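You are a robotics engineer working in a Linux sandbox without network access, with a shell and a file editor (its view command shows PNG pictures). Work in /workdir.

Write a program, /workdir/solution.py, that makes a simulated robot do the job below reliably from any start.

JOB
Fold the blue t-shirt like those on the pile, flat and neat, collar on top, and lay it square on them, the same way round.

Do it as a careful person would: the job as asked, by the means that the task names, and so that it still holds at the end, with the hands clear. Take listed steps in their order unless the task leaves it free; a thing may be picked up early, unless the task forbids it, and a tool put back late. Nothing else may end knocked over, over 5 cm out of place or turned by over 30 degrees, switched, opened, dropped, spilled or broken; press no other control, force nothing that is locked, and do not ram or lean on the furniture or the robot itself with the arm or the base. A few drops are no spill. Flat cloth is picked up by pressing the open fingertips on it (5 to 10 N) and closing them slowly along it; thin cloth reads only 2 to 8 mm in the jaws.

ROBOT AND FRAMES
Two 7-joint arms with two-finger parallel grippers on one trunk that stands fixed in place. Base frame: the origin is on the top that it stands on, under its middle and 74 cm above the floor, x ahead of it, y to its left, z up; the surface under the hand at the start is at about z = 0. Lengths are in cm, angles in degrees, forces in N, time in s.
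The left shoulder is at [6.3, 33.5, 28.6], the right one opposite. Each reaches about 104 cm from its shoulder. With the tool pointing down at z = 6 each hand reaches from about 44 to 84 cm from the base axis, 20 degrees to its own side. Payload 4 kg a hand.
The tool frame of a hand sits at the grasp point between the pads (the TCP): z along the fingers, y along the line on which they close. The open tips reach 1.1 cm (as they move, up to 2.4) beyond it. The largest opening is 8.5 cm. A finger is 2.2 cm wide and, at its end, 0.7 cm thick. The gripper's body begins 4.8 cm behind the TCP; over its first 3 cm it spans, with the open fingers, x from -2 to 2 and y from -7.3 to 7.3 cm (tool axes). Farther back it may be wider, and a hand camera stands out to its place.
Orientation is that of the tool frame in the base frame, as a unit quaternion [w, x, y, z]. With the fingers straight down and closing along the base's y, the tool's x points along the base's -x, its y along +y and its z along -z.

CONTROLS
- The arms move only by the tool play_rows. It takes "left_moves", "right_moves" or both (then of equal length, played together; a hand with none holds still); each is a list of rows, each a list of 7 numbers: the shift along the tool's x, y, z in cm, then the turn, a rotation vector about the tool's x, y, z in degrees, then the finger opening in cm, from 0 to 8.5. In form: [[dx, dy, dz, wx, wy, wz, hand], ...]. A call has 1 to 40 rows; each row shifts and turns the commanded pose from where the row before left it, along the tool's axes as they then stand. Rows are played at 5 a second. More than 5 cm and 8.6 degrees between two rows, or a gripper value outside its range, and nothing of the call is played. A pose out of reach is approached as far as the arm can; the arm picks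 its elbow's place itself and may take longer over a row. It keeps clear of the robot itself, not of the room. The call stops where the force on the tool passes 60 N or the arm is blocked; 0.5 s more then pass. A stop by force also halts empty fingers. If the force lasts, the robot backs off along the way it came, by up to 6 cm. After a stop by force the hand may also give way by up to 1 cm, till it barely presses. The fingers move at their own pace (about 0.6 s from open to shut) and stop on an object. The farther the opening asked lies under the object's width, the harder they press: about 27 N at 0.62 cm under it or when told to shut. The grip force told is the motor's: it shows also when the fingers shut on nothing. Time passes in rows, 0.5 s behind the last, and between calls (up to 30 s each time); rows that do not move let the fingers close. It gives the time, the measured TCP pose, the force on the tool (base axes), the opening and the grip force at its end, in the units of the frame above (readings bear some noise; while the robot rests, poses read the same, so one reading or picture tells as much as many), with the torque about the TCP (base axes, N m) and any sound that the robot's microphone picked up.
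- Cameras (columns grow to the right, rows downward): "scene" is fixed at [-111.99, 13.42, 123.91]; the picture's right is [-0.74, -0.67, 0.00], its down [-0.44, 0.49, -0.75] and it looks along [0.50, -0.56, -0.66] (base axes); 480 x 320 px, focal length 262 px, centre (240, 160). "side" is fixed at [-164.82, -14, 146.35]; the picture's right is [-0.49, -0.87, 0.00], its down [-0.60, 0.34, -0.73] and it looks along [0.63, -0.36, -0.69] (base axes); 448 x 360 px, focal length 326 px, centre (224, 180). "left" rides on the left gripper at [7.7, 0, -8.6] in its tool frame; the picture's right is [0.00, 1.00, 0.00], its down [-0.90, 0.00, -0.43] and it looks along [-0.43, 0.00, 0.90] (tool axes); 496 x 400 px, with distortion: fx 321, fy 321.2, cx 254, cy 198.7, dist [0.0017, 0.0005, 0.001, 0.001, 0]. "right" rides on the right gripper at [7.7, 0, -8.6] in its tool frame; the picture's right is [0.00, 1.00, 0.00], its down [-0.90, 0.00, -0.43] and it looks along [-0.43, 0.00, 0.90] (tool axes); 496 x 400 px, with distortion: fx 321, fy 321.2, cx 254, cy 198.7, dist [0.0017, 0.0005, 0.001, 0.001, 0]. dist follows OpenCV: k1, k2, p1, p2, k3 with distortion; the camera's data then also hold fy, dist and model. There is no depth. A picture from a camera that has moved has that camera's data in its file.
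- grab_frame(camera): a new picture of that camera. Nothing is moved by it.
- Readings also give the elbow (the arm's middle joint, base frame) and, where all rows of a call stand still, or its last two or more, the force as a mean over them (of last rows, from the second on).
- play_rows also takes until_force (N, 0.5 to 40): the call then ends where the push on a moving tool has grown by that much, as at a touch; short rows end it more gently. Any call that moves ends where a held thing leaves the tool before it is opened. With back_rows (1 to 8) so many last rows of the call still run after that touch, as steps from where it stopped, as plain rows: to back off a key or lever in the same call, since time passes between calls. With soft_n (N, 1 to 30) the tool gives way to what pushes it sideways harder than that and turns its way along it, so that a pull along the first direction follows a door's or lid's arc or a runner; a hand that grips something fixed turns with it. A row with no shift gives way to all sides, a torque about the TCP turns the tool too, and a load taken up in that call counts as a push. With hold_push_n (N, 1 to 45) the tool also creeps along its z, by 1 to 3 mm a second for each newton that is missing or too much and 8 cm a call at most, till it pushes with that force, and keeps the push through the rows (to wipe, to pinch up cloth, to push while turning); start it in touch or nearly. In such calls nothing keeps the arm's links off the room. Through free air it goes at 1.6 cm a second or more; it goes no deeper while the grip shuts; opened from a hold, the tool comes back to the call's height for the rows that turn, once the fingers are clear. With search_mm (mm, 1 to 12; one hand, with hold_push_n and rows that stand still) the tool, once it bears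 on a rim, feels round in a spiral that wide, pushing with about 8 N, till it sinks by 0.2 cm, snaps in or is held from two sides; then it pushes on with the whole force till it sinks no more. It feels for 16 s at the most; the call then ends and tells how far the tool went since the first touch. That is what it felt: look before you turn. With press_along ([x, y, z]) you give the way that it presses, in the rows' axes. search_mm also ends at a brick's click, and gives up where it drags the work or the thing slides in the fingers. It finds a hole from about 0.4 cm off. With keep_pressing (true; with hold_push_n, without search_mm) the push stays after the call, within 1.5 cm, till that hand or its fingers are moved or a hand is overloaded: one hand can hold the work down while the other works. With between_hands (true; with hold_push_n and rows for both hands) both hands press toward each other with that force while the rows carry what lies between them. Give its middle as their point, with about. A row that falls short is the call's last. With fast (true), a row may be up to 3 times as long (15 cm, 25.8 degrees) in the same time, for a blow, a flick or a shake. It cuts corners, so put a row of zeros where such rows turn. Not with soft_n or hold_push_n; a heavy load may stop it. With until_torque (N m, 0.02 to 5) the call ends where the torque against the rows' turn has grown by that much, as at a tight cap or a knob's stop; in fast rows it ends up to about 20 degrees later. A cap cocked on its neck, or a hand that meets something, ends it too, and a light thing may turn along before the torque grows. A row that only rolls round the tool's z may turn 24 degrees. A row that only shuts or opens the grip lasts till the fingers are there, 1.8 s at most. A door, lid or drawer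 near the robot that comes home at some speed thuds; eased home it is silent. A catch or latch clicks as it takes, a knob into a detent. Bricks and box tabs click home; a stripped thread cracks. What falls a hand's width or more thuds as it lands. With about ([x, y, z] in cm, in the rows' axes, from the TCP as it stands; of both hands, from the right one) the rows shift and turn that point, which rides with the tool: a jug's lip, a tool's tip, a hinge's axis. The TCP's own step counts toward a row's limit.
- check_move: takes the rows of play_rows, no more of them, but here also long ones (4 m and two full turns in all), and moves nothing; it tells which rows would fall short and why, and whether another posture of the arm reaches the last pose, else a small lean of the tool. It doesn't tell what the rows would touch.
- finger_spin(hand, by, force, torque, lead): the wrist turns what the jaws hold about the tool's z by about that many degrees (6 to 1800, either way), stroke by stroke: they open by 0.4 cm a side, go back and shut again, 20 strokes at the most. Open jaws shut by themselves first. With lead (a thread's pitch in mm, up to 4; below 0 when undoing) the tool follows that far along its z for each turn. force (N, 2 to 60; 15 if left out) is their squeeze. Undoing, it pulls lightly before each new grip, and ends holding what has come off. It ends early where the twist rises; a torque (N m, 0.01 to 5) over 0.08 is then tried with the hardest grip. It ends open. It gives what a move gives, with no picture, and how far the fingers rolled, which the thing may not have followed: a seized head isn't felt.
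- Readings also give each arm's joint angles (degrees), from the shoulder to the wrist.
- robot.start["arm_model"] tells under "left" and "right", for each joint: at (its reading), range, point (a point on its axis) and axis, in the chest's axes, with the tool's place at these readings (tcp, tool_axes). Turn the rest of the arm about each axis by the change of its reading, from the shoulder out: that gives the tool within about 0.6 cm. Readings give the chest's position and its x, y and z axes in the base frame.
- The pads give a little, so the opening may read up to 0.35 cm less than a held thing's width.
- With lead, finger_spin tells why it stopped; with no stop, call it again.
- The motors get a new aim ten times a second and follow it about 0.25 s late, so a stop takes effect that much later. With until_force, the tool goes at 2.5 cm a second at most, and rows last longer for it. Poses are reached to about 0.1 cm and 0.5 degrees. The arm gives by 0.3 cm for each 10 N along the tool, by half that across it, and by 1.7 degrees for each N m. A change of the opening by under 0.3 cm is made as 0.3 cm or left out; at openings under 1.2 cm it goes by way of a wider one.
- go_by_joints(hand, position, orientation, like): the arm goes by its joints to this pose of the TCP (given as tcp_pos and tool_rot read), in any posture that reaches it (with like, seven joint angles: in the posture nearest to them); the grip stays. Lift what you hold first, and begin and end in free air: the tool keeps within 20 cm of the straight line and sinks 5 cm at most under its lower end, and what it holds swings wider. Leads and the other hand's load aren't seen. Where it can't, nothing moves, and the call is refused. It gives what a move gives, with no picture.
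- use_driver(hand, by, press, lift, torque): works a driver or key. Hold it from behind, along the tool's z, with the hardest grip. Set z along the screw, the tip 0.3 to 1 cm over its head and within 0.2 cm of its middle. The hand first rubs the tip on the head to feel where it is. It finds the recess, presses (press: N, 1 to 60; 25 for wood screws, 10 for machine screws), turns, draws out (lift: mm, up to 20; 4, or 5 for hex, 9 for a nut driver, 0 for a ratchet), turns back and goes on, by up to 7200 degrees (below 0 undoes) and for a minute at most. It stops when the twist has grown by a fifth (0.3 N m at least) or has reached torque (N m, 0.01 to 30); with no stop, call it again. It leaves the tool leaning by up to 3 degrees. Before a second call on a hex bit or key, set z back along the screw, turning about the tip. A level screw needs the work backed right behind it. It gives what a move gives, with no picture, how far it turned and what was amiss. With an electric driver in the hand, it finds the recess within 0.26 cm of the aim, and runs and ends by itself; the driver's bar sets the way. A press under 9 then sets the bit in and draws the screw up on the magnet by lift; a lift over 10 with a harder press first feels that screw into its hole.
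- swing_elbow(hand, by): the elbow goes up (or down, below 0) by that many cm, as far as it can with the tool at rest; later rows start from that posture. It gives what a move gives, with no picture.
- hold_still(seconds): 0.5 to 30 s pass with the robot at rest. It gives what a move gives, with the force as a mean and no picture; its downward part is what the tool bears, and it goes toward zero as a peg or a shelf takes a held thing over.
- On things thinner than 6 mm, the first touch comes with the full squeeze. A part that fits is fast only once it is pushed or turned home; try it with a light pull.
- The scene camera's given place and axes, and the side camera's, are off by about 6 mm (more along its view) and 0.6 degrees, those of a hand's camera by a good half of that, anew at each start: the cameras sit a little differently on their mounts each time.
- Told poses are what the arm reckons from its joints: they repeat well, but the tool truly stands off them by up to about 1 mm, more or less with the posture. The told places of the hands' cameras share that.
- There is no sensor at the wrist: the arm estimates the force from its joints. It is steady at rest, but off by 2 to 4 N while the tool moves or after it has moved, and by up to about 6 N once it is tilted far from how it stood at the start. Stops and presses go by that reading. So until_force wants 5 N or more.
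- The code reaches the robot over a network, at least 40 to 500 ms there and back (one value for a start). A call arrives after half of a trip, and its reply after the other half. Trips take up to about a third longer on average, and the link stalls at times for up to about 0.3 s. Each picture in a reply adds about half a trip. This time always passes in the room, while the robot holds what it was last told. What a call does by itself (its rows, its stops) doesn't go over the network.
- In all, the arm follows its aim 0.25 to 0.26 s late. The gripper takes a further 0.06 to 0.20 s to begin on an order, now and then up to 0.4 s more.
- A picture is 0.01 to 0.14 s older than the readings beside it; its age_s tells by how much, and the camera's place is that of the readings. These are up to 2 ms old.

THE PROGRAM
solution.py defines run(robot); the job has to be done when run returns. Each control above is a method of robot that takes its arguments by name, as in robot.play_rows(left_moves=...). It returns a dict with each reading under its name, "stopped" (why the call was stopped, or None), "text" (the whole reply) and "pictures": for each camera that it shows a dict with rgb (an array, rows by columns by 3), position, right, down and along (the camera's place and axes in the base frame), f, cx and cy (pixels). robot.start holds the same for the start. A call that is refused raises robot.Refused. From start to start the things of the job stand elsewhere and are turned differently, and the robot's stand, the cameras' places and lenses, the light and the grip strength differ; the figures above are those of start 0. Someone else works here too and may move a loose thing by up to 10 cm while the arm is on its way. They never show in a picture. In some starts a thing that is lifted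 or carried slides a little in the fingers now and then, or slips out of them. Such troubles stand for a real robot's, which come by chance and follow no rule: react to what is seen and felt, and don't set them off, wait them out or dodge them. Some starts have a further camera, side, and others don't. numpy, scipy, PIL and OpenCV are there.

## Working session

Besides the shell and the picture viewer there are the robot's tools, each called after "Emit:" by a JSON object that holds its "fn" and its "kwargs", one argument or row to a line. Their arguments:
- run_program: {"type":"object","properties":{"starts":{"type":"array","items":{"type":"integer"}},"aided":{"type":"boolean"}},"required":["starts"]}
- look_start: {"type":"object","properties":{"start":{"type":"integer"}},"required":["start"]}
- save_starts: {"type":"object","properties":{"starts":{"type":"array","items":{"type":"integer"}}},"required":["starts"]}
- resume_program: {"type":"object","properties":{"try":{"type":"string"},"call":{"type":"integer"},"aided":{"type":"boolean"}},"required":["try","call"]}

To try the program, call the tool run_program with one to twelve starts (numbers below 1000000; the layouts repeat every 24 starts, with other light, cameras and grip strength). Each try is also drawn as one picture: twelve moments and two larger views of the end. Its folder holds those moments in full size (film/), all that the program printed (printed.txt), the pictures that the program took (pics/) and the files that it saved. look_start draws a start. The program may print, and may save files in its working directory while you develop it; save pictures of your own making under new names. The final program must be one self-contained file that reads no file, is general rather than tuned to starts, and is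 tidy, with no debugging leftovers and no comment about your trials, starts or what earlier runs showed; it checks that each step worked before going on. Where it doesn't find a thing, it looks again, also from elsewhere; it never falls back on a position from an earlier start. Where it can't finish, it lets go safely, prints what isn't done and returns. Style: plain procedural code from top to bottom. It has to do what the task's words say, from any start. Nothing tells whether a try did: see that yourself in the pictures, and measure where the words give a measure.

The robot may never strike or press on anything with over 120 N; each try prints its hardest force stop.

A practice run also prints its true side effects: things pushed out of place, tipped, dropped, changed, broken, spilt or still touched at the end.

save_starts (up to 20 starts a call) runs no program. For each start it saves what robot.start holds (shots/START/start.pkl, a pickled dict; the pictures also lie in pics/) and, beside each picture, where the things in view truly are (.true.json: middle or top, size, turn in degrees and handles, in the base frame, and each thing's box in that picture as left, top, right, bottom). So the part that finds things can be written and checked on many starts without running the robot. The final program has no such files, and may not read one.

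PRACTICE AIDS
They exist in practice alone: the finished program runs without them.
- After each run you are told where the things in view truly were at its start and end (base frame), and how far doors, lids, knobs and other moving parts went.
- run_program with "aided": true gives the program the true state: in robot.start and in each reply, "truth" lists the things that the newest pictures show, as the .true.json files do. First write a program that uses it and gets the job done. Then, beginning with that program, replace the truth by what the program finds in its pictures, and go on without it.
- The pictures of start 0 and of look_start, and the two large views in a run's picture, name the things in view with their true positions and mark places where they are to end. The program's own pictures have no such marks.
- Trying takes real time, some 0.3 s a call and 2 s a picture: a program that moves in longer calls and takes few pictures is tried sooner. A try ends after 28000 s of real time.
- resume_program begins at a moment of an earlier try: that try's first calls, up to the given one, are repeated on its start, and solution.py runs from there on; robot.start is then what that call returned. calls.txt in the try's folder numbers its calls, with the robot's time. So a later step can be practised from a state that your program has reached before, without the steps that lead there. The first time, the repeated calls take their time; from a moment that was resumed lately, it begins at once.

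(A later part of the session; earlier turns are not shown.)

Emit:
{"fn": "run_program", "kwargs": {
  "starts": [50017,50041,50065,50047,50010,50019,50025,50028],
  "aided": true
}}

```text
start 50017: the program ran to its end; ended at 74 s after 28 calls; force stops 0; side effects: none; picture: runs/054_start50017/film.png
truly, at the start (base frame, cm): blue t-shirt middle [29.4, -17.0, 3.3], its own corners (two of the hem, then the upper outer ends) [[14.9, -33.3, 0.2], [22.5, 2.8, 0.2], [41.6, -12.4, 0.1], [36.8, -23.8, 0.1]], the middle of its top edge [32.8, -18.4, 7.3], 25% lying open; folded blue t-shirt middle [19.8, -57.8, 2.9], turned -93.0 degrees; folded blue t-shirt middle [21.5, -57.9, 0.9], turned -96.0 degrees
truly, at the end (base frame, cm): blue t-shirt middle [31.1, -3.0, 0.9], its own corners (two of the hem, then the upper outer ends) [[14.9, 20.3, 1.3], [14.7, -26.8, 0.5], [42.6, -26.6, 0.1], [40.1, 20.7, 0.2]], the middle of its top edge [59.5, -2.1, 0.5], 67% lying open; folded blue t-shirt middle [19.8, -57.8, 2.9], turned -93.0 degrees; folded blue t-shirt middle [21.5, -57.9, 0.9], turned -96.0 degrees
EXC Done()

start 50041: the program ran to its end; ended at 80 s after 30 calls; force stops 0; side effects: none; picture: runs/054_start50041/film.png
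truly, at the start (base frame, cm): blue t-shirt middle [29.4, -17.0, 3.3], its own corners (two of the hem, then the upper outer ends) [[14.9, -33.3, 0.2], [22.5, 2.8, 0.2], [41.6, -12.4, 0.1], [36.8, -23.8, 0.1]], the middle of its top edge [32.8, -18.4, 7.3], 25% lying open; folded blue t-shirt middle [19.8, -57.8, 2.9], turned -93.0 degrees; folded blue t-shirt middle [21.5, -57.9, 0.9], turned -96.0 degrees; yellow plug middle [29.2, -86.0, 0.6], turned -90.0 degrees; yellow plug middle [29.2, -91.2, 0.6], turned -90.0 degrees
truly, at the end (base frame, cm): blue t-shirt middle [31.1, -1.7, 0.9], its own corners (two of the hem, then the upper outer ends) [[14.9, 19.7, 1.8], [16.7, -26.5, 0.8], [44.2, -25.2, 0.1], [39.1, 21.8, 0.1]], the middle of its top edge [59.0, 0.6, 0.2], 68% lying open; folded blue t-shirt middle [19.8, -57.8, 2.9], turned -93.0 degrees
EXC Done()

start 50065: the program ran to its end; ended at 78 s after 30 calls; force stops 0; side effects: none; picture: runs/054_start50065/film.png
truly, at the start (base frame, cm): blue t-shirt middle [29.4, -17.0, 3.3], its own corners (two of the hem, then the upper outer ends) [[14.9, -33.3, 0.2], [22.5, 2.8, 0.2], [41.6, -12.4, 0.1], [36.8, -23.8, 0.1]], the middle of its top edge [32.8, -18.4, 7.3], 25% lying open; folded blue t-shirt middle [19.8, -57.8, 2.9], turned -93.0 degrees; folded blue t-shirt middle [21.5, -57.9, 0.9], turned -96.0 degrees
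truly, at the end (base frame, cm): blue t-shirt middle [30.4, -1.8, 0.9], its own corners (two of the hem, then the upper outer ends) [[16.1, 20.1, 1.5], [17.2, -26.3, 0.9], [42.6, -25.6, 0.1], [42.8, 22.9, 0.1]], the middle of its top edge [58.2, -0.7, 0.4], 68% lying open; folded blue t-shirt middle [19.8, -57.8, 2.9], turned -93.0 degrees
EXC Done()

start 50047: the program ran to its end; ended at 95 s after 42 calls; force stops 0; side effects: none; picture: runs/054_start50047/film.png
truly, at the start (base frame, cm): blue t-shirt middle [17.1, -7.5, 3.3], its own corners (two of the hem, then the upper outer ends) [[25.9, -27.4, 0.2], [-3.8, -5.5, 0.2], [18.0, 5.5, 0.1], [26.3, -3.5, 0.1]], the middle of its top edge [19.8, -4.9, 7.3], 24% lying open; folded blue t-shirt middle [38.0, -44.7, 2.9], turned -44.0 degrees; yellow lead middle [60.8, -64.5, 0.2]; folded blue t-shirt middle [38.9, -43.2, 0.9], turned -47.0 degrees; yellow plug middle [67.3, -54.3, 0.6], turned -45.0 degrees; yellow plug middle [71.0, -58.0, 0.6], turned -45.0 degrees; blue lead middle [69.1, -72.9, 0.2]; blue plug middle [75.6, -62.7, 0.5], turned -45.0 degrees
truly, at the end (base frame, cm): blue t-shirt middle [31.5, -15.6, 1.6], its own corners (two of the hem, then the upper outer ends) [[1.9, -9.1, 0.2], [35.2, -41.7, 5.0], [55.6, -25.3, 0.1], [25.3, 9.9, 0.1]], the middle of its top edge [51.0, 4.2, 0.2], 67% lying open; folded blue t-shirt middle [38.0, -44.7, 2.9], turned -44.0 degrees
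EXC Done()

start 50010: the program ran to its end; ended at 75 s after 41 calls; force stops 0; side effects: none; picture: runs/054_start50010/film.png
truly, at the start (base frame, cm): blue t-shirt middle [33.8, -20.2, 3.3], its own corners (two of the hem, then the upper outer ends) [[39.6, -41.2, 0.2], [13.4, -15.1, 0.2], [36.6, -7.5, 0.1], [43.5, -17.6, 0.1]], the middle of its top edge [36.9, -18.1, 7.3], 25% lying open; folded blue t-shirt middle [54.4, -56.6, 2.9], turned -45.0 degrees; folded blue t-shirt middle [55.3, -55.1, 0.9], turned -48.0 degrees
truly, at the end (base frame, cm): blue t-shirt middle [34.2, -20.6, 3.2], its own corners (two of the hem, then the upper outer ends) [[40.1, -38.9, 0.2], [13.3, -15.3, 0.2], [36.6, -7.5, 0.1], [43.5, -17.6, 0.1]], the middle of its top edge [37.1, -18.4, 7.2], 23% lying open
EXC Trouble("the hem's corners were not found")

start 50019: the program ran to its end; ended at 90 s after 42 calls; force stops 0; side effects: none; picture: runs/054_start50019/film.png
truly, at the start (base frame, cm): blue t-shirt middle [30.5, -18.6, 3.3], its own corners (two of the hem, then the upper outer ends) [[19.4, -37.3, 0.2], [20.0, -0.4, 0.2], [41.6, -11.8, 0.1], [39.1, -23.8, 0.1]], the middle of its top edge [34.2, -19.3, 7.3], 25% lying open; folded blue t-shirt middle [16.7, -58.9, 2.9], turned -89.0 degrees; folded blue t-shirt middle [18.4, -58.4, 0.9], turned -91.0 degrees
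truly, at the end (base frame, cm): blue t-shirt middle [31.2, -19.5, 3.1], its own corners (two of the hem, then the upper outer ends) [[19.7, -36.7, 0.8], [19.2, -1.2, 0.3], [41.7, -11.8, 0.1], [39.1, -23.8, 0.1]], the middle of its top edge [35.1, -19.7, 7.2], 24% lying open
EXC Trouble("the hem's corners were not found")

start 50025: the program ran to its end; ended at 81 s after 41 calls; force stops 0; side effects: none; picture: runs/054_start50025/film.png
truly, at the start (base frame, cm): blue t-shirt middle [36.0, -23.1, 3.3], its own corners (two of the hem, then the upper outer ends) [[41.5, -44.2, 0.2], [15.7, -17.7, 0.2], [39.0, -10.4, 0.1], [45.7, -20.7, 0.1]], the middle of its top edge [39.1, -21.0, 7.3], 25% lying open; folded blue t-shirt middle [57.9, -60.2, 2.9], turned -44.0 degrees; folded blue t-shirt middle [58.7, -58.6, 0.9], turned -46.0 degrees
truly, at the end (base frame, cm): blue t-shirt middle [37.0, -23.1, 3.2], its own corners (two of the hem, then the upper outer ends) [[39.4, -44.1, 0.2], [15.7, -17.9, 0.2], [39.0, -10.4, 0.1], [45.7, -20.7, 0.1]], the middle of its top edge [39.7, -20.9, 7.2], 22% lying open
EXC Trouble("the hem's corners were not found")

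start 50028: the program ran to its end; ended at 86 s after 41 calls; force stops 0; side effects: none; picture: runs/054_start50028/film.png
truly, at the start (base frame, cm): blue t-shirt middle [32.8, -20.7, 3.3], its own corners (two of the hem, then the upper outer ends) [[39.4, -41.4, 0.2], [12.3, -16.4, 0.2], [35.1, -7.8, 0.1], [42.4, -17.7, 0.1]], the middle of its top edge [35.8, -18.4, 7.3], 25% lying open; folded blue t-shirt middle [53.4, -58.2, 2.9], turned -44.0 degrees; folded blue t-shirt middle [54.3, -56.6, 0.9], turned -46.0 degrees; yellow lead middle [75.0, -78.6, 0.2]; yellow plug middle [81.4, -68.5, 0.6], turned -45.0 degrees
truly, at the end (base frame, cm): blue t-shirt middle [33.3, -21.2, 3.2], its own corners (two of the hem, then the upper outer ends) [[40.1, -39.3, 0.2], [12.2, -16.5, 0.2], [35.1, -7.8, 0.1], [42.4, -17.7, 0.1]], the middle of its top edge [36.0, -18.7, 7.2], 24% lying open
EXC Trouble("the hem's corners were not found")
```

```bash
cd /workdir; for d in runs/054_*; do echo "$d $(grep '\* corner \|\* wait\|\* spread\|Trouble\|FellShort:\|Slipped:\|stopped in' $d/log.txt | grep -v 'as much as was asked' | cut -c1-110 | tr -s ' ' | tr '\n' '|')"; done
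```

```text
runs/054_start50010  * corner [0.2, -0.7]| * wait 15| * corner [-0.2, -0.2]| raise Trouble("the hem's corners were not found")|<run_path>.Trouble: the hem's corners were not found|
runs/054_start50017  * corner [-0.1, 0.3]| * wait 45| * corner [-0.9, -0.1]| * spread ('F', [54.8, 3.4], -0.7)|
runs/054_start50019  * corner [0.1, -0.1]| * wait 30| * corner [-1.8, -0.6]| raise Trouble("the hem's corners were not found")|<run_path>.Trouble: the hem's corners were not found|
runs/054_start50025  * corner [-0.1, -0.4]| * wait 45| * corner [-0.0, -0.3]| raise Trouble("the hem's corners were not found")|<run_path>.Trouble: the hem's corners were not found|
runs/054_start50028  * corner [0.7, -0.1]| * wait 15| * corner [-0.1, -0.6]| raise Trouble("the hem's corners were not found")|<run_path>.Trouble: the hem's corners were not found|
runs/054_start50041  * corner [-0.2, -0.1]| * wait 45| * corner [-0.8, 0.8]| * spread ('F', [57.5, 3.6], 1.3)|
runs/054_start50047  * corner [0.1, -0.0]| * wait 15| * corner [inf, inf]| * spread ('F', [25.0, 4.3], -0.0)|
runs/054_start50065  * corner [-0.0, 0.2]| * wait 45| * corner [-2.2, -2.2]| * spread ('F', [56.1, 5.1], -0.1)|
```

```bash
cd /workdir && ls && cat build.sh && cat job.py
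```

```text
an.py
an2.py
an3.py
an4.py
an5.py
an6.py
build.sh
cor.pkl
cor.py
core.py
core_042.py
core_045.py
core_046.py
core_old.py
dbg.py
dd.sh
dry.py
e1.py
e10.py
e2.py
e3.py
e32.py
e4.py
e5.py
e6.py
e7.py
e8.py
e9.py
e_again.py
e_push.py
e_stop.py
e_tuck.py
ends.txt
fake.py
final.py
fk.py
fl.py
go.sh
hmap.py
ik.py
job.py
job_020.py
job_022.py
job_023.py
job_024.py
job_025.py
job_027.py
job_028.py
job_029.py
job_031.py
job_035.py
job_037.py
job_038.py
job_039.py
job_040.py
job_042.py
job_043.py
job_045.py
job_046.py
kin.py
lay.py
layouts.pkl
lib0.py
ls_.py
mk.sh
mont.py
motion.py
motion_020.py
motion_022.py
motion_023.py
motion_025.py
motion_040.py
motion_042.py
motion_045.py
motion_046.py
motion_old.py
off.py
opt.py
orth.py
pics
reachlay.py
res.py
rp.py
runs
sh.py
shots
show.py
sm.sh
sol_046.py
solution.py
start0
t1.py
t10.py
t2.py
t3.py
t4.py
t5.py
t6.py
t7.py
t8.py
t9.py
util.py
v
var.py
walltest.py
xl.py
xp.py
ze.py
zh.py
zm.py
zt.py
#!/bin/bash
# clean solution
cat core.py motion.py job.py | grep -v '# dbg$' > solution.py && python3 -c "import ast;ast.parse(open('solution.py').read())" && cp solution.py final.py


# ---------------------------------------------------------------- the job

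def look(targets, height=52.0):
    """Bring hand cameras over points of the table and take their pictures."""
    goals = dict(state["pose"])
    for hand, xy in targets.items():
        waits = other(hand) in targets and goals[other(hand)] is state["pose"][other(hand)]
        goals[hand] = view_pose(hand, xy, height, None, None if waits else goals[other(hand)])
    go({hand: goals[hand] for hand in targets}, 8.5)
    return [picture(hand) for hand in targets]


def locate_wall():
    """Find the wall in the hands' pictures, raising their view till it shows."""
    cams = [prepared(hand, state["reply"]) for hand in HANDS]
    for shift, lean in ((0, 0), (8, 0), (6, 20), (0, 20)):
        if shift or lean:
            travel({hand: [state["pose"][hand] + [-shift, 0, shift, lean, 0, 0]] for hand in HANDS})
            cams += [picture(hand) for hand in HANDS]
        state["wall"] = find_wall(cams)
        if state["wall"]:
            return cams
    raise Trouble("the wall behind the table was not found")


def pile_in(cams, near, half, top):
    """The folded shirt that lies nearest to a place in these pictures, if one shows whole."""
    view = top_view(cams, near, half, top - 0.8)
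    shapes = [folded_shape(view, *found) for found in find_prints(view)]
    return min(filter(None, shapes), key=lambda shape: np.linalg.norm(shape["sun"] - near), default=None)


def on_pile(xy, margin):
    pile = state["pile"]
    offset = np.abs(local(pile["frame"], xy) - [0, pile["length"] / 2])
    return (offset < np.array([pile["width"], pile["length"]]) / 2 + margin).all(-1)


def above(xy, height):
    """The point so high over the table or, where that lies, over the pile."""
    return np.r_[xy, height + state["top"] * on_pile(xy, 1.0)]


def unfolded_cloth(view):
    """The pieces of blue cloth that lie on the table apart from the pile."""
    out = from_wall(view["xy"])
    return blobs(view["blue"] & ~on_pile(view["xy"], 2.0) & (out > 0) & (out < TABLE_DEPTH), 60)


def feel_height(xy):
    """Touch what lies at a point with the right hand's fingertips and tell its height."""
    touch = level_pose("right", np.r_[xy, 12], [state["pose"]["right"][5]])
    go({"right": touch}, 0.0)
    play(steps_through({"right": [moved(touch, [0, 0, -11.5])]}, 0.5), until_force=6)
    felt, height = state["reply"]["stopped"], state["pose"]["right"][2] - touch_height(touch)
    travel({"right": [touch]})
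    if not felt:
        raise Trouble("the pile's top was not felt")
    return height


def locate_pile(cams):
    """Search along the table for the pile, measure it from above and feel its height."""
    for left, right in ((-35, -75), (-10, -50), (15, -100)):
        cams += look({"left": spot(left, 36), "right": spot(right, 44)})
        found = find_prints(top_view(cams, spot(-45, 35), 85, 3.0))
        for frame, cloth in sorted(found, key=lambda item: item[1].sum()):
            close = look({"right": frame[0]}, 54.0)
            state["pile"] = pile_in(close, frame[0], 35, 3.0)
            if state["pile"]:
                anchor(place(state["pile"]["frame"], 0, state["pile"]["length"] / 2))  # dbg
                state["top"] = feel_height(state["pile"]["sun"])
                state["pile"] = pile_in(close, frame[0], 35, state["top"]) or state["pile"]
                show("pile", state["pile"], state["top"])  # dbg
                return cams + close
    raise Trouble("the pile was not found")


def corners_in(cams, near, half):
    """The square corners of the unfolded shirt that show around a place."""
    view = top_view(cams, near, half, 0.2)
    return [corner for cloth in unfolded_cloth(view) for corner in square_corners(*outline(view, cloth))]


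def locate_hem(cams, known):
    """The hem's two corners: for the left hand the one on the right, and the other way round."""
    view = top_view(cams, spot(-30, 35), 85, 2.0)
    pieces = unfolded_cloth(view)
    near = view["xy"][pieces[0]].mean(0) if pieces else spot(0, 35)
    for along, out, height in ((0, 3, 54), (-10, 8, 48), (10, 8, 48), (0, -8, 54)):
        cam = look({"left": near + spot(along, out) - spot(0, 0)}, height)
        corners = corners_in(cam, near, 45) + known
        show("corners", [(c["tip"], c["flaw"]) for c in corners])  # dbg
        pairs = [(a, b) for a in corners for b in corners if 24 < along_wall(b["tip"] - a["tip"])
                 and np.linalg.norm(b["tip"] - a["tip"]) < 52]
        if pairs:
            return dict(zip(HANDS, min(pairs, key=lambda pair: pair[0]["flaw"] + pair[1]["flaw"])))
    raise Trouble("the hem's corners were not found")


def holds(hand):
    """Whether a shut hand has cloth between its pads."""
    return 0.1 < state["opening"][hand] < 1.8


def inside(corner):
    return corner["tip"] + 2.8 * (corner["back"] + corner["ahead"])


def corner_grasp(hand, corner, beside):
    """A grasp just inside a corner, from which the wrist can turn half way round."""
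    return level_pose(hand, np.r_[inside(corner), 0], np.arange(-120, 400, 10), beside, 100.0)


def take_corner(hand, corner, grasps):
    """Look at a corner again from close by, pinch it and add that grasp to the others.

    The second corner may have been dragged along while the first one was drawn aside.
    """
    beside = state["pose"][other(hand)]
    grasp = corner_grasp(hand, corner, beside)
    go({hand: view_pose(hand, inside(corner), 26.0, [grasp[5]], beside)}, 8.5)
    alike = [seen for seen in corners_in([picture(hand)], corner["tip"], 25) if seen["back"] @ corner["back"] > 0.4]
    seen = min(alike, key=lambda seen: np.linalg.norm(seen["tip"] - corner["tip"]), default=None)
    shift = seen["tip"] - corner["tip"] if seen else np.full(2, np.inf)
    show("corner", shift.round(1).tolist())  # dbg
    if np.linalg.norm(shift) < 3:
        grasp = moved(grasp, np.r_[shift, 0])
    elif not grasps:
        raise Slipped("the hem's corner is no longer there")
    elif np.linalg.norm(shift) < 15:
        grasp = corner_grasp(hand, seen, beside)
        go({hand: moved(grasp, [0, 0, 9])}, 4.0)
    if V.force == 2 and grasps and not state.get("forced"): state["forced"] = 1; grasp = moved(grasp, np.r_[-6 * (corner["back"] + corner["ahead"]), 0])  # dbg
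    for gap in (4.0, 5.0):
        pinch({hand: grasp}, gap)
        if holds(hand):
            grasps[hand] = grasp
            return
        let_go([hand])
    raise Slipped("the hem's corner was not caught")


def draw_off_mast(corner):
    """Drag a corner away from the mast, by a pinch well inside it, and tell where it then lies."""
    inward = unit(corner["back"] + corner["ahead"])
    grasp = level_pose("left", np.r_[corner["tip"] + 11 * inward, 0], np.arange(-120, 400, 10), state["pose"]["right"])
    go({"left": moved(grasp, [0, 0, 9])}, 4.0)
    pinch({"left": grasp})
    travel({"left": [moved(state["pose"]["left"], np.r_[10 * inward, 0.5])]}, None, 2.0)
    let_go(["left"])
    return dict(corner, tip=corner["tip"] + 11.3 * inward, flaw=3.0)


def make_room(grasp, corner):
    """Draw the left hand's corner aside, round the other corner, till the right hand can get at that."""
    arm, waits = grasp[:2] - corner["tip"], []
    wanted = moved(corner_grasp("right", corner, None), [0, 0, 10])
    for turn in range(15, 91, 15):
        tip = np.r_[corner["tip"] + 0.85 * np.linalg.norm(arm) * direction(heading(arm) + turn), 11 + turn / 10]
        poses, costs = loose(tip, grasp, turn, LEVEL)
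        waits.append((poses, costs))
        costs = costs + strain("left", poses, wanted, 3.0)
        if costs.min() < 3:
            break
    show("wait", turn)  # dbg
    waits[-1] = poses, costs
    travel(plan({"left": [(moved(state["pose"]["left"], [0, 0, 4])[None], 0.0)] + waits}))


def put_back(grasps):
    """After a slip, lay what is still held where it was taken."""
    holding = [hand for hand in grasps if holds(hand)]
    for hand in holding:
        if np.linalg.norm((grasps[hand] - state["pose"][hand])[:3]) > 20:
            go({hand: moved(grasps[hand], [0, 0, 12])})
        travel({hand: [moved(grasps[hand], [0, 0, 1])]}, None, 3.0)
    let_go(grasps)


def spread_shirt(cams, wanted):
    """Take the hem's corners crosswise and spread the shirt out by them."""
    centre, drawn = lay_place(wanted), []
    show("centre", centre - along_wall(state["pile"]["sun"]))  # dbg
    for _ in range(5):
        go({"right": view_pose("right", state["pile"]["sun"] - 8 * left_of(state["wall"][0]), 54.0)})
        hem, grasps = locate_hem(cams, drawn), {}
        drawn = [draw_off_mast(hem["right"])] if np.linalg.norm(hem["right"]["tip"]) < 11 else []
        if drawn:
            continue
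        try:
            take_corner("left", hem["left"], grasps)
            make_room(grasps["left"], hem["right"])
            take_corner("right", hem["right"], grasps)
            spread_out(grasps, centre)
            return spot(centre, 24)
        except Slipped:
            held = {hand: grasp for hand, grasp in grasps.items() if holds(hand)}
            if len(held) == 1:
                step_aside(other(*held))
            if held:
                put_back(held)
    raise Trouble("the hem could not be held")


def lay_place(wanted):
    """How near to the wanted place along the wall the shirt can be spread out and folded, clear of the robot."""
    def cost(along):
        clash = sum(max(0.0, 29 - abs(along_wall(foot) - along)) ** 2
                    for foot in (np.zeros(2), *SHOULDER.values()) if from_wall(foot) < 54)
        for hand, x in (("left", 21.5), ("right", -21.5)):
            upright = np.r_[0, 0, 0, 0, 0, heading(spot(along + x, 47) - SHOULDER[hand][:2]) + 180]
            for out, height, weight in ((49, 3, 3.0), (3, 72, 0.0), (11, 61, 0.0)):
                poses, leaning = loose(spot(along + x, out, height), upright, 0, LEVEL)
                clash += (strain(hand, poses) + weight * leaning).min()
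        clash += ridge_pair(spot(along + 20, 41, 0), spot(along - 20, 41, 0))[1]
        clash += ridge_pair(spot(along + 14, 15, 0), spot(along + 14, 38, 0))[1]
        return clash + 0.3 * max(0.0, wanted - along) ** 2 + 0.03 * along

    return min(wanted + np.arange(-20, 14, 1.0), key=cost)


def spread_out(grasps, centre):
    """Turn the shirt round by its hem, hang it out and lay it on its back, with its collar to the wall."""
    left, right = tips()
    bearing = heading(state["wall"][0]) + wrap(heading(left - right) - heading(state["wall"][0]))
    stations = [(left + 4 * UP, right + 10 * UP, LEVEL)]
    for share in np.arange(1, 7) / 6:
        middle = spot(centre - 2.5, 22) + (1 - share) ** 2 * ((left + right)[:2] / 2 - spot(centre - 2.5, 22))
        half = (15 + 5.5 * share) * direction(bearing + share * (heading(left_of(state["wall"][0])) - bearing))
        height = 14 + 44 * share
        stations.append((np.r_[middle + half, height], np.r_[middle - half, height], LEVEL))

    def level(out, height, along=centre):
        return above(spot(along + HALF_SPAN, out), height), above(spot(along - HALF_SPAN, out), height), LEVEL

    carry(grasps, stations + [level(13, LAY_WAY[0][1], centre - 2.5)], 5.0, loose)
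    wait(0.6)
    film()  # dbg
    carry(grasps, [level(*point) for point in LAY_WAY], 3.5, loose)
    let_go()


def step_aside(hand):
    """Take a hand up and out of the other one's way."""
    first = along_wall(state["pile"]["frame"][0])
    tip = spot(first - 8, 36, 42) if hand == "right" else spot(first + 50, 20, 36)
    go({hand: level_pose(hand, tip, state["pose"][hand][5] + np.arange(-90, 91, 15))}, 8.5)


def overview(near, z, height):
    """Look down on a place with the hand on its side."""
    hand = "left" if along_wall(near - state["pile"]["frame"][0]) > 20 else "right"
    yaws = heading(state["wall"][0]) + np.array([-180, 180] if hand == "right" else [-180, 0, 180, 360])
    step_aside(other(hand))
    go({hand: view_pose(hand, near, height, yaws, state["pose"][other(hand)])}, 8.5)
    return top_view([picture(hand)], near, 45, z)


def side_edge(rim, side, top, bottom):
    """How far to one side the shirt reaches between two heights; a safe guess where that does not show."""
    x = side * rim[(side * rim[:, 0] > 7) & (rim[:, 1] > top) & (rim[:, 1] < bottom), 0]
    if len(x) < 5 or x.max() > HALF_BODY + 5:
        return HALF_BODY - 2
    return min(np.median(x[x > x.max() - 2.5]), HALF_BODY + 0.7)


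def end_edge(rim):
    """How far the shirt reaches below its collar."""
    ys = rim[(np.abs(rim[:, 0]) < 10) & (rim[:, 1] > 25), 1]
    if len(ys) < 5:
        raise Trouble("the shirt's lower edge was not seen")
    return np.median(ys)


def take_fold(grasps, gap):
    """Pinch a ridge of the cloth with both hands."""
    go({hand: moved(grasps[hand], [0, 0, 9]) for hand in HANDS}, gap)
    pinch(grasps, gap)
    if not all(map(holds, HANDS)):
        raise Slipped("the cloth was not caught")


def work_shift():
    """How far the pile has to go to the left and toward the wall for both hands to reach all over it."""
    collar = state["pile"]["frame"][0]
    for back in (0.0, from_wall(collar) - 11):
        out = from_wall(collar) - back + 10 - from_wall(SHOULDER["left"])
        limit = along_wall(SHOULDER["left"]) - np.sqrt(REACH ** 2 - out ** 2)
        left = max(0.0, limit - (along_wall(collar) - HALF_FOLDED - 0.7))
        if left < PILE_PLAY or along_wall(SHOULDER["right"]) - along_wall(collar) - left > 34:
            break
    return left, back


def swung_clear(frame, corner, edge):
    """A shirt's frame with the fold end swung left: clear of an edge on its right, as far as the mast allows."""
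    short = edge + HALF_BODY + 1.5 - along_wall(place(frame, 0, corner[1]))
    for shift in np.arange(np.clip(short, 0, 6.5), 0, -0.5):
        down = direction(heading(frame[1]) - np.degrees(0.8 * shift / (corner[1] - 3)))
        swung = place(frame, 0.2 * shift, 3) - 3 * down, down
        if np.linalg.norm(place(swung, *corner)) > 8.3:
            show("swung", short, shift)  # dbg
            return swung
    return frame


def fold_hem_under(near, edge):
    """Lift the shirt by a line across its waist and lay it down again with the lower half beneath."""
    for attempt in range(3):
        waist = state["pile"]["length"] + 1.1 - PLEAT * bool(attempt)
        frame, rim = see_shirt(near, False)
        left, right = (side_edge(rim, side, waist - 7, waist) - 2.8 for side in (1, -1))
        show("open", frame, left, right, collar_tips(rim))  # dbg
        laid = swung_clear(frame, (left + 0.6, waist - 0.5), edge)

        def level(axes, y, height, lean=0, wider=0.6):
            return (*[above(place(axes, x, y), height) for x in (left + wider, -right - wider)], -lean * axes[1])

        grasps = ridge_pair(*level(frame, waist, 0, 0, 0)[:2])[0]
        try:
            take_fold(grasps, WAIST_GAP + 0.5 * attempt)
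            carry(grasps, [level(frame, waist - 1.5, 4, 0, 0), level(frame, waist - 12.5, 17),
                           level(frame, 8.5, 29.5), level(laid, 5, 32.5)])
        except Slipped:
            put_back(grasps)
            continue
        film()  # dbg
        carry(grasps, [level(laid, 5, 30.5), level(laid, waist - 14.5, 16),
                       level(laid, waist - 3.5, 5, 20), level(laid, waist - 0.5, 1, 30)], 3.5)
        let_go()
        return place(laid, 0, COLLAR_TO_SUN)
    raise Trouble("the shirt's waist could not be held")


def push_pile(goal, x, y):
    """Push the pile by its foot, along its own x or y, till that side is where the goal frame has it."""
    pile = state["pile"]
    size = np.array([pile["width"], pile["length"]]) / 2
    side = [0, size[1]] - np.array([x, y]) * (size + 1.8)
    start, stop = place(pile["frame"], *(side - 2.5 * np.array([x, y]))), place(goal, *side)
    way = place(goal, x, y) - goal[0]
    stop = start + way * ((stop - start) @ way)
    poses, costs = ridge_poses("right", np.r_[start, 0], way)
    leans = poses[:, 3:5] @ way
    poses[:, :3] += 1.25 * rotation(poses).apply([0, 0, 1]) + np.outer(0.5 + np.abs(np.sin(np.radians(leans))), UP)
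    costs += 0.01 * (leans - 25 * (x < 0 or y > 0)) ** 2 + 0.05 * over(-10 - leans)     # the wrist stays off the pile
    for shift in (13 * UP, np.r_[stop - start, 0], np.r_[stop - start, 13]):
        costs += strain("right", moved(poses, shift), state["pose"]["left"])
    first = poses[costs.argmin()]
    last = moved(first, np.r_[stop - start, 0])
    go({"right": moved(first, [0, 0, 13])}, 8.5)
    travel({"right": [moved(first, 3 * UP)]})
    travel({"right": [first, last]}, None, 1.5)
    play(steps_through({"right": [moved(last, np.r_[-3.5 * way, 0.3])]}, 1.5), until_force=30)
    travel({"right": [moved(last, np.r_[-3.5 * way, 13])]})
    pile["frame"] = pile["frame"][0] + way * ((goal[0] - pile["frame"][0]) @ way), goal[1]


def see_print(near, z, folded=True):
    """The frame at the sun nearest to a place, square to the fold below it, and the cloth's rim in it."""
    for out, height in ((0, 56), (6, 50), (-6, 60)):
        view = overview(near - out * state["wall"][0], z, height)
        prints = sorted(find_prints(view), key=lambda found: np.linalg.norm(found[0][0] - near))
        if prints and np.linalg.norm(prints[0][0][0] - near) < 16:
            break
    else:
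        raise Trouble("the print of a shirt was not found where it should lie")
    frame, (rim, real) = prints[0][0], outline(view, prints[0][1])
    if frame[1] @ state["wall"][0] > -0.9:
        raise Trouble("a shirt does not lie with its collar to the wall")
    for _ in range(2 * folded):
        x, y = local(frame, rim[real]).T
        end = edge_line(*[axis[(np.abs(x) < 10) & (y > 9) & (y < 25)] for axis in (x, y)])
        frame = frame[0], direction(heading(frame[1]) + np.degrees(np.arctan(end[1] if end else 0)))
    return frame, local(frame, rim[real])


def see_shirt(near, folded=True):
    """The frame at the collar of the shirt on the table, and its rim in that frame."""
    frame, rim = see_print(near, 0.6, folded)
    return (place(frame, 0, -COLLAR_TO_SUN), frame[1]), rim + [0, COLLAR_TO_SUN]


def see_pile():
    """Find the pile again by the print on its top."""
    pile = state["pile"]
    frame = see_print(place(pile["frame"], *pile["sun_at"]), pile["print_height"])[0]
    down = direction(heading(frame[1]) - pile["print_turn"])
    pile["frame"] = place((frame[0], down), *-pile["sun_at"]), down
    show("pile", pile["frame"])  # dbg


def move_pile(goal):
    """Slide the pile to a frame, nearer to the wall only while it is not to the left, and look that it got there."""
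    for _ in range(3):
        x, y = local(state["pile"]["frame"], goal[0])
        pushes = [push for push, far in (((np.sign(x), 0), x), ((0, np.sign(y)), y)) if abs(far) > PILE_PLAY]
        if not pushes:
            return
        step_aside("left")
        for push in pushes[::-1] if y < 0 else pushes:
            push_pile(goal, *push)
        see_pile()
    if np.linalg.norm(state["pile"]["frame"][0] - goal[0]) > 4:
        raise Trouble("the pile did not slide to its place")


def collar_tips(rim):
    """The point midway between the collar's two tips, if they show."""
    x, y = rim.T
    left, right = (rim[np.argmin(y + 99 * ((side * x < 3) | (side * x > 11)))] for side in (1, -1))
    return (left + right) / 2 if 12 < left[0] - right[0] < 17 and max(abs(left[1]), abs(right[1])) < 3 else None


def pat_down(pats, gap):
    """Press the shirt on the pile flat, spot by spot, with the open fingertips."""
    pile, top = state["pile"], state["top"]
    spots = [place(pile["frame"], x, y) for x, y in pats]
    yaws, size = grid(heading(pile["frame"][1]) + np.arange(-450, 451, 180), np.arange(-36, 37, 12))
    poses = np.c_[np.zeros((len(yaws), 3)), (size * direction(yaws)).T, yaws]
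    reach = (TIP - 0.0175 * gap ** 2) * rotation(poses).apply([0, 0, 1])
    reach[:, 2] -= np.abs(np.sin(np.radians(size)))
    choices = [(moved(poses, np.r_[xy, top + 0.7]) - np.c_[reach, 0 * reach], 0.003 * size ** 2) for xy in spots]
    lows = plan({"right": choices})["right"]
    go({"right": moved(lows[0], [0, 0, 9])}, gap)
    travel({"right": [moved(low, [0, 0, z]) for low in lows for z in (6, 1.5, 0, 0.1, 6)]}, None, 7.0)


def over_pile(rows, x, height, lean=0, lead=0, lower=0):
    """A station over the pile for hands at two heights of the shirt; the right hand may lead to the right."""
    frame, z = state["pile"]["frame"], state["top"] + height
    return (place(frame, x, rows[0] + lower, z), place(frame, x - lead, rows[1] + lower - 0.012 * lead ** 2, z),
            -lean * left_of(frame[1]))


def roll_way(rows, gathered, sideways):
    """Stations from which the hanging shirt's right side lands on the pile, and the rest is turned over it.

    The hand at the thick, stiff end leads; the sideways share tells how far the shirt comes in across the pile.
    """
    hang, radius = HALF_BODY + HALF_FOLDED - gathered, 2 * HALF_FOLDED - gathered
    land, lower = HALF_BODY - 2 * HALF_FOLDED - 1, 0.4 + 0.9 * sideways
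    return [over_pile(rows, land + 14, hang + 14 * sideways, 0, 0, lower),
            over_pile(rows, land + 4, hang + 5, 0, 1.5, lower),
            over_pile(rows, land, hang, 0, 3.0, lower),
            over_pile(rows, -HALF_FOLDED - 0.7, radius, 0, 5.8, lower),
            over_pile(rows, -HALF_FOLDED, radius - 1, -10, 5.8, lower),
            over_pile(rows, 0.3 * radius - HALF_FOLDED, 0.8 * radius - 1, -20, 2.9, -1.3),
            over_pile(rows, 0.85 * radius - HALF_FOLDED, 0.25 * radius + 0.5, -25, 0, -0.4),
            over_pile(rows, radius - HALF_FOLDED + 0.5, 1.8, -25)]


def roll_onto_pile(near):
    """Lift the shirt by its left fold line and lay it on the pile, first one side under it and then the other."""
    pile = state["pile"]
    for attempt in range(3):
        frame, rim = see_shirt(near)
        length, collar = end_edge(rim), collar_tips(rim)
        show("shirt", frame, length, None if collar is None else collar.round(1).tolist())  # dbg
        if abs(length - pile["length"]) > 6:
            raise Trouble("the hem did not fold under")
        hem = 2 * length - SHIRT_LENGTH
        rows = np.array([np.clip(hem + 1.2, 10, 11.5), length - 3.5])
        pleat = PLEAT * bool(attempt)
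        line, gathered = HALF_FOLDED - pleat, SIDE_GAP / 2 - 0.5 + pleat
        askew = 0.0 if collar is None else 0.6 * np.clip(collar[0], -2, 2)
        grasps = ridge_pair(place(frame, line + askew, rows[0], 0), place(frame, line, rows[1], 0))[0]
        sideways = np.clip(abs(local(pile["frame"], frame[0])[1]) / 18, 0.4, 1)
        way = roll_way(rows + (pile["length"] - length) / 2 - 1.2, gathered, sideways)
        clear = state["top"] + HALF_BODY + HALF_FOLDED - gathered + 6
        lift = [(place(frame, x, rows[0], z), place(frame, x, rows[1], z), LEVEL)
                for x, z in ((HALF_FOLDED - 1, 4), (2, 20), (-8, clear))]
        try:
            take_fold(grasps, SIDE_GAP)
            if min(state["opening"].values()) < 0.5 and not attempt:
                raise Slipped("the layers beneath were not caught")
            carry(grasps, lift + way[:1], 3.5)
        except Slipped:
            put_back(grasps)
            continue
        wait(0.6)
        film()  # dbg
        carry(grasps, way[1:], 3.0)
        let_go()
        return
    raise Trouble("the shirt's side could not be held")


def check_stack():
    """Measure the shirt on the pile; from now on its print tells where the pile is."""
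    pile = state["pile"]
    height = state["top"] + 1.5
    frame, rim = see_print(place(pile["frame"], *pile["sun_at"]), height)
    pile.update(sun_at=local(pile["frame"], frame[0]), print_height=height,
                print_turn=wrap(heading(frame[1]) - heading(pile["frame"][1])))
    rim = local(pile["frame"], np.array([place(frame, *point) for point in rim]))
    outside = np.abs(rim - [0, pile["length"] / 2]) - np.array([pile["width"], pile["length"]]) / 2
    show("end", pile["frame"])  # dbg
    show("stack", pile["sun_at"].round(1).tolist(), pile["print_turn"], outside.max(0).round(1).tolist())  # dbg
    return outside.max() < 3.2 and abs(pile["sun_at"][0]) < 2.5 and abs(pile["print_turn"]) < 8


def put_down():
    """Lower what the hands still hold to the table and let go of it."""
    if any(map(holds, HANDS)):
        lows = [spot(along_wall(tip), np.clip(from_wall(tip), 18, 40), min(tip[2], 12)) for tip in tips()]
        try:
            carry(dict(state["pose"]), [(*lows, LEVEL)], 4.0, loose)
        except Trouble:
            print("The shirt could not be lowered all the way.")
    let_go()


def fold_onto_pile():
    """The job's steps in their order."""
    cams = locate_pile(locate_wall())
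    truth_table(state["robot"])  # dbg
    pile = state["pile"]
    pile.update(sun_at=local(pile["frame"], pile["sun"]), print_height=state["top"] - 0.8, print_turn=0.0)
    left, back = work_shift()
    show("shift", left, back)  # dbg
    work = place(pile["frame"], left, -back), pile["frame"][1]
    edge = along_wall(place(work, pile["width"] / 2 + 0.8, 8))
    near = fold_hem_under(spread_shirt(cams, edge + 26), edge if left > PILE_PLAY else -np.inf)
    see_pile()
    state["home"] = pile["frame"]
    move_pile((work[0], pile["frame"][1]))
    roll_onto_pile(near)
    film()  # dbg
    step_aside("left")
    pat_down(BODY_PATS, 4.0)
    pat_down(END_PATS, 2.0)
    neat = check_stack()
    film()  # dbg
    move_pile(state["home"])
    show("end", pile["frame"])  # dbg
    film("scene", "right")  # dbg
    if not neat:
        print("The shirt is on the pile, but not square on it.")


@guarded  # dbg
def run(robot):
    """Do the job; where that fails, let go, put the pile back and say what is not done."""
    pick_variant(robot)  # dbg
    state.update(robot=robot, pose={}, opening={}, white={}, grip={hand: 8.5 for hand in HANDS}, home=None)
    note(robot.start)
    try:
        fold_onto_pile()
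    except (Trouble, robot.Refused) as trouble:
        builtins.print("EXC", repr(trouble)); print(traceback.format_exc())  # dbg
        print("The job is not done:", trouble)
        try:
            put_down()
            if state["home"]:
                move_pile(state["home"])
        except (Trouble, robot.Refused) as trouble:
            print("Things could not be put back:", trouble)
```

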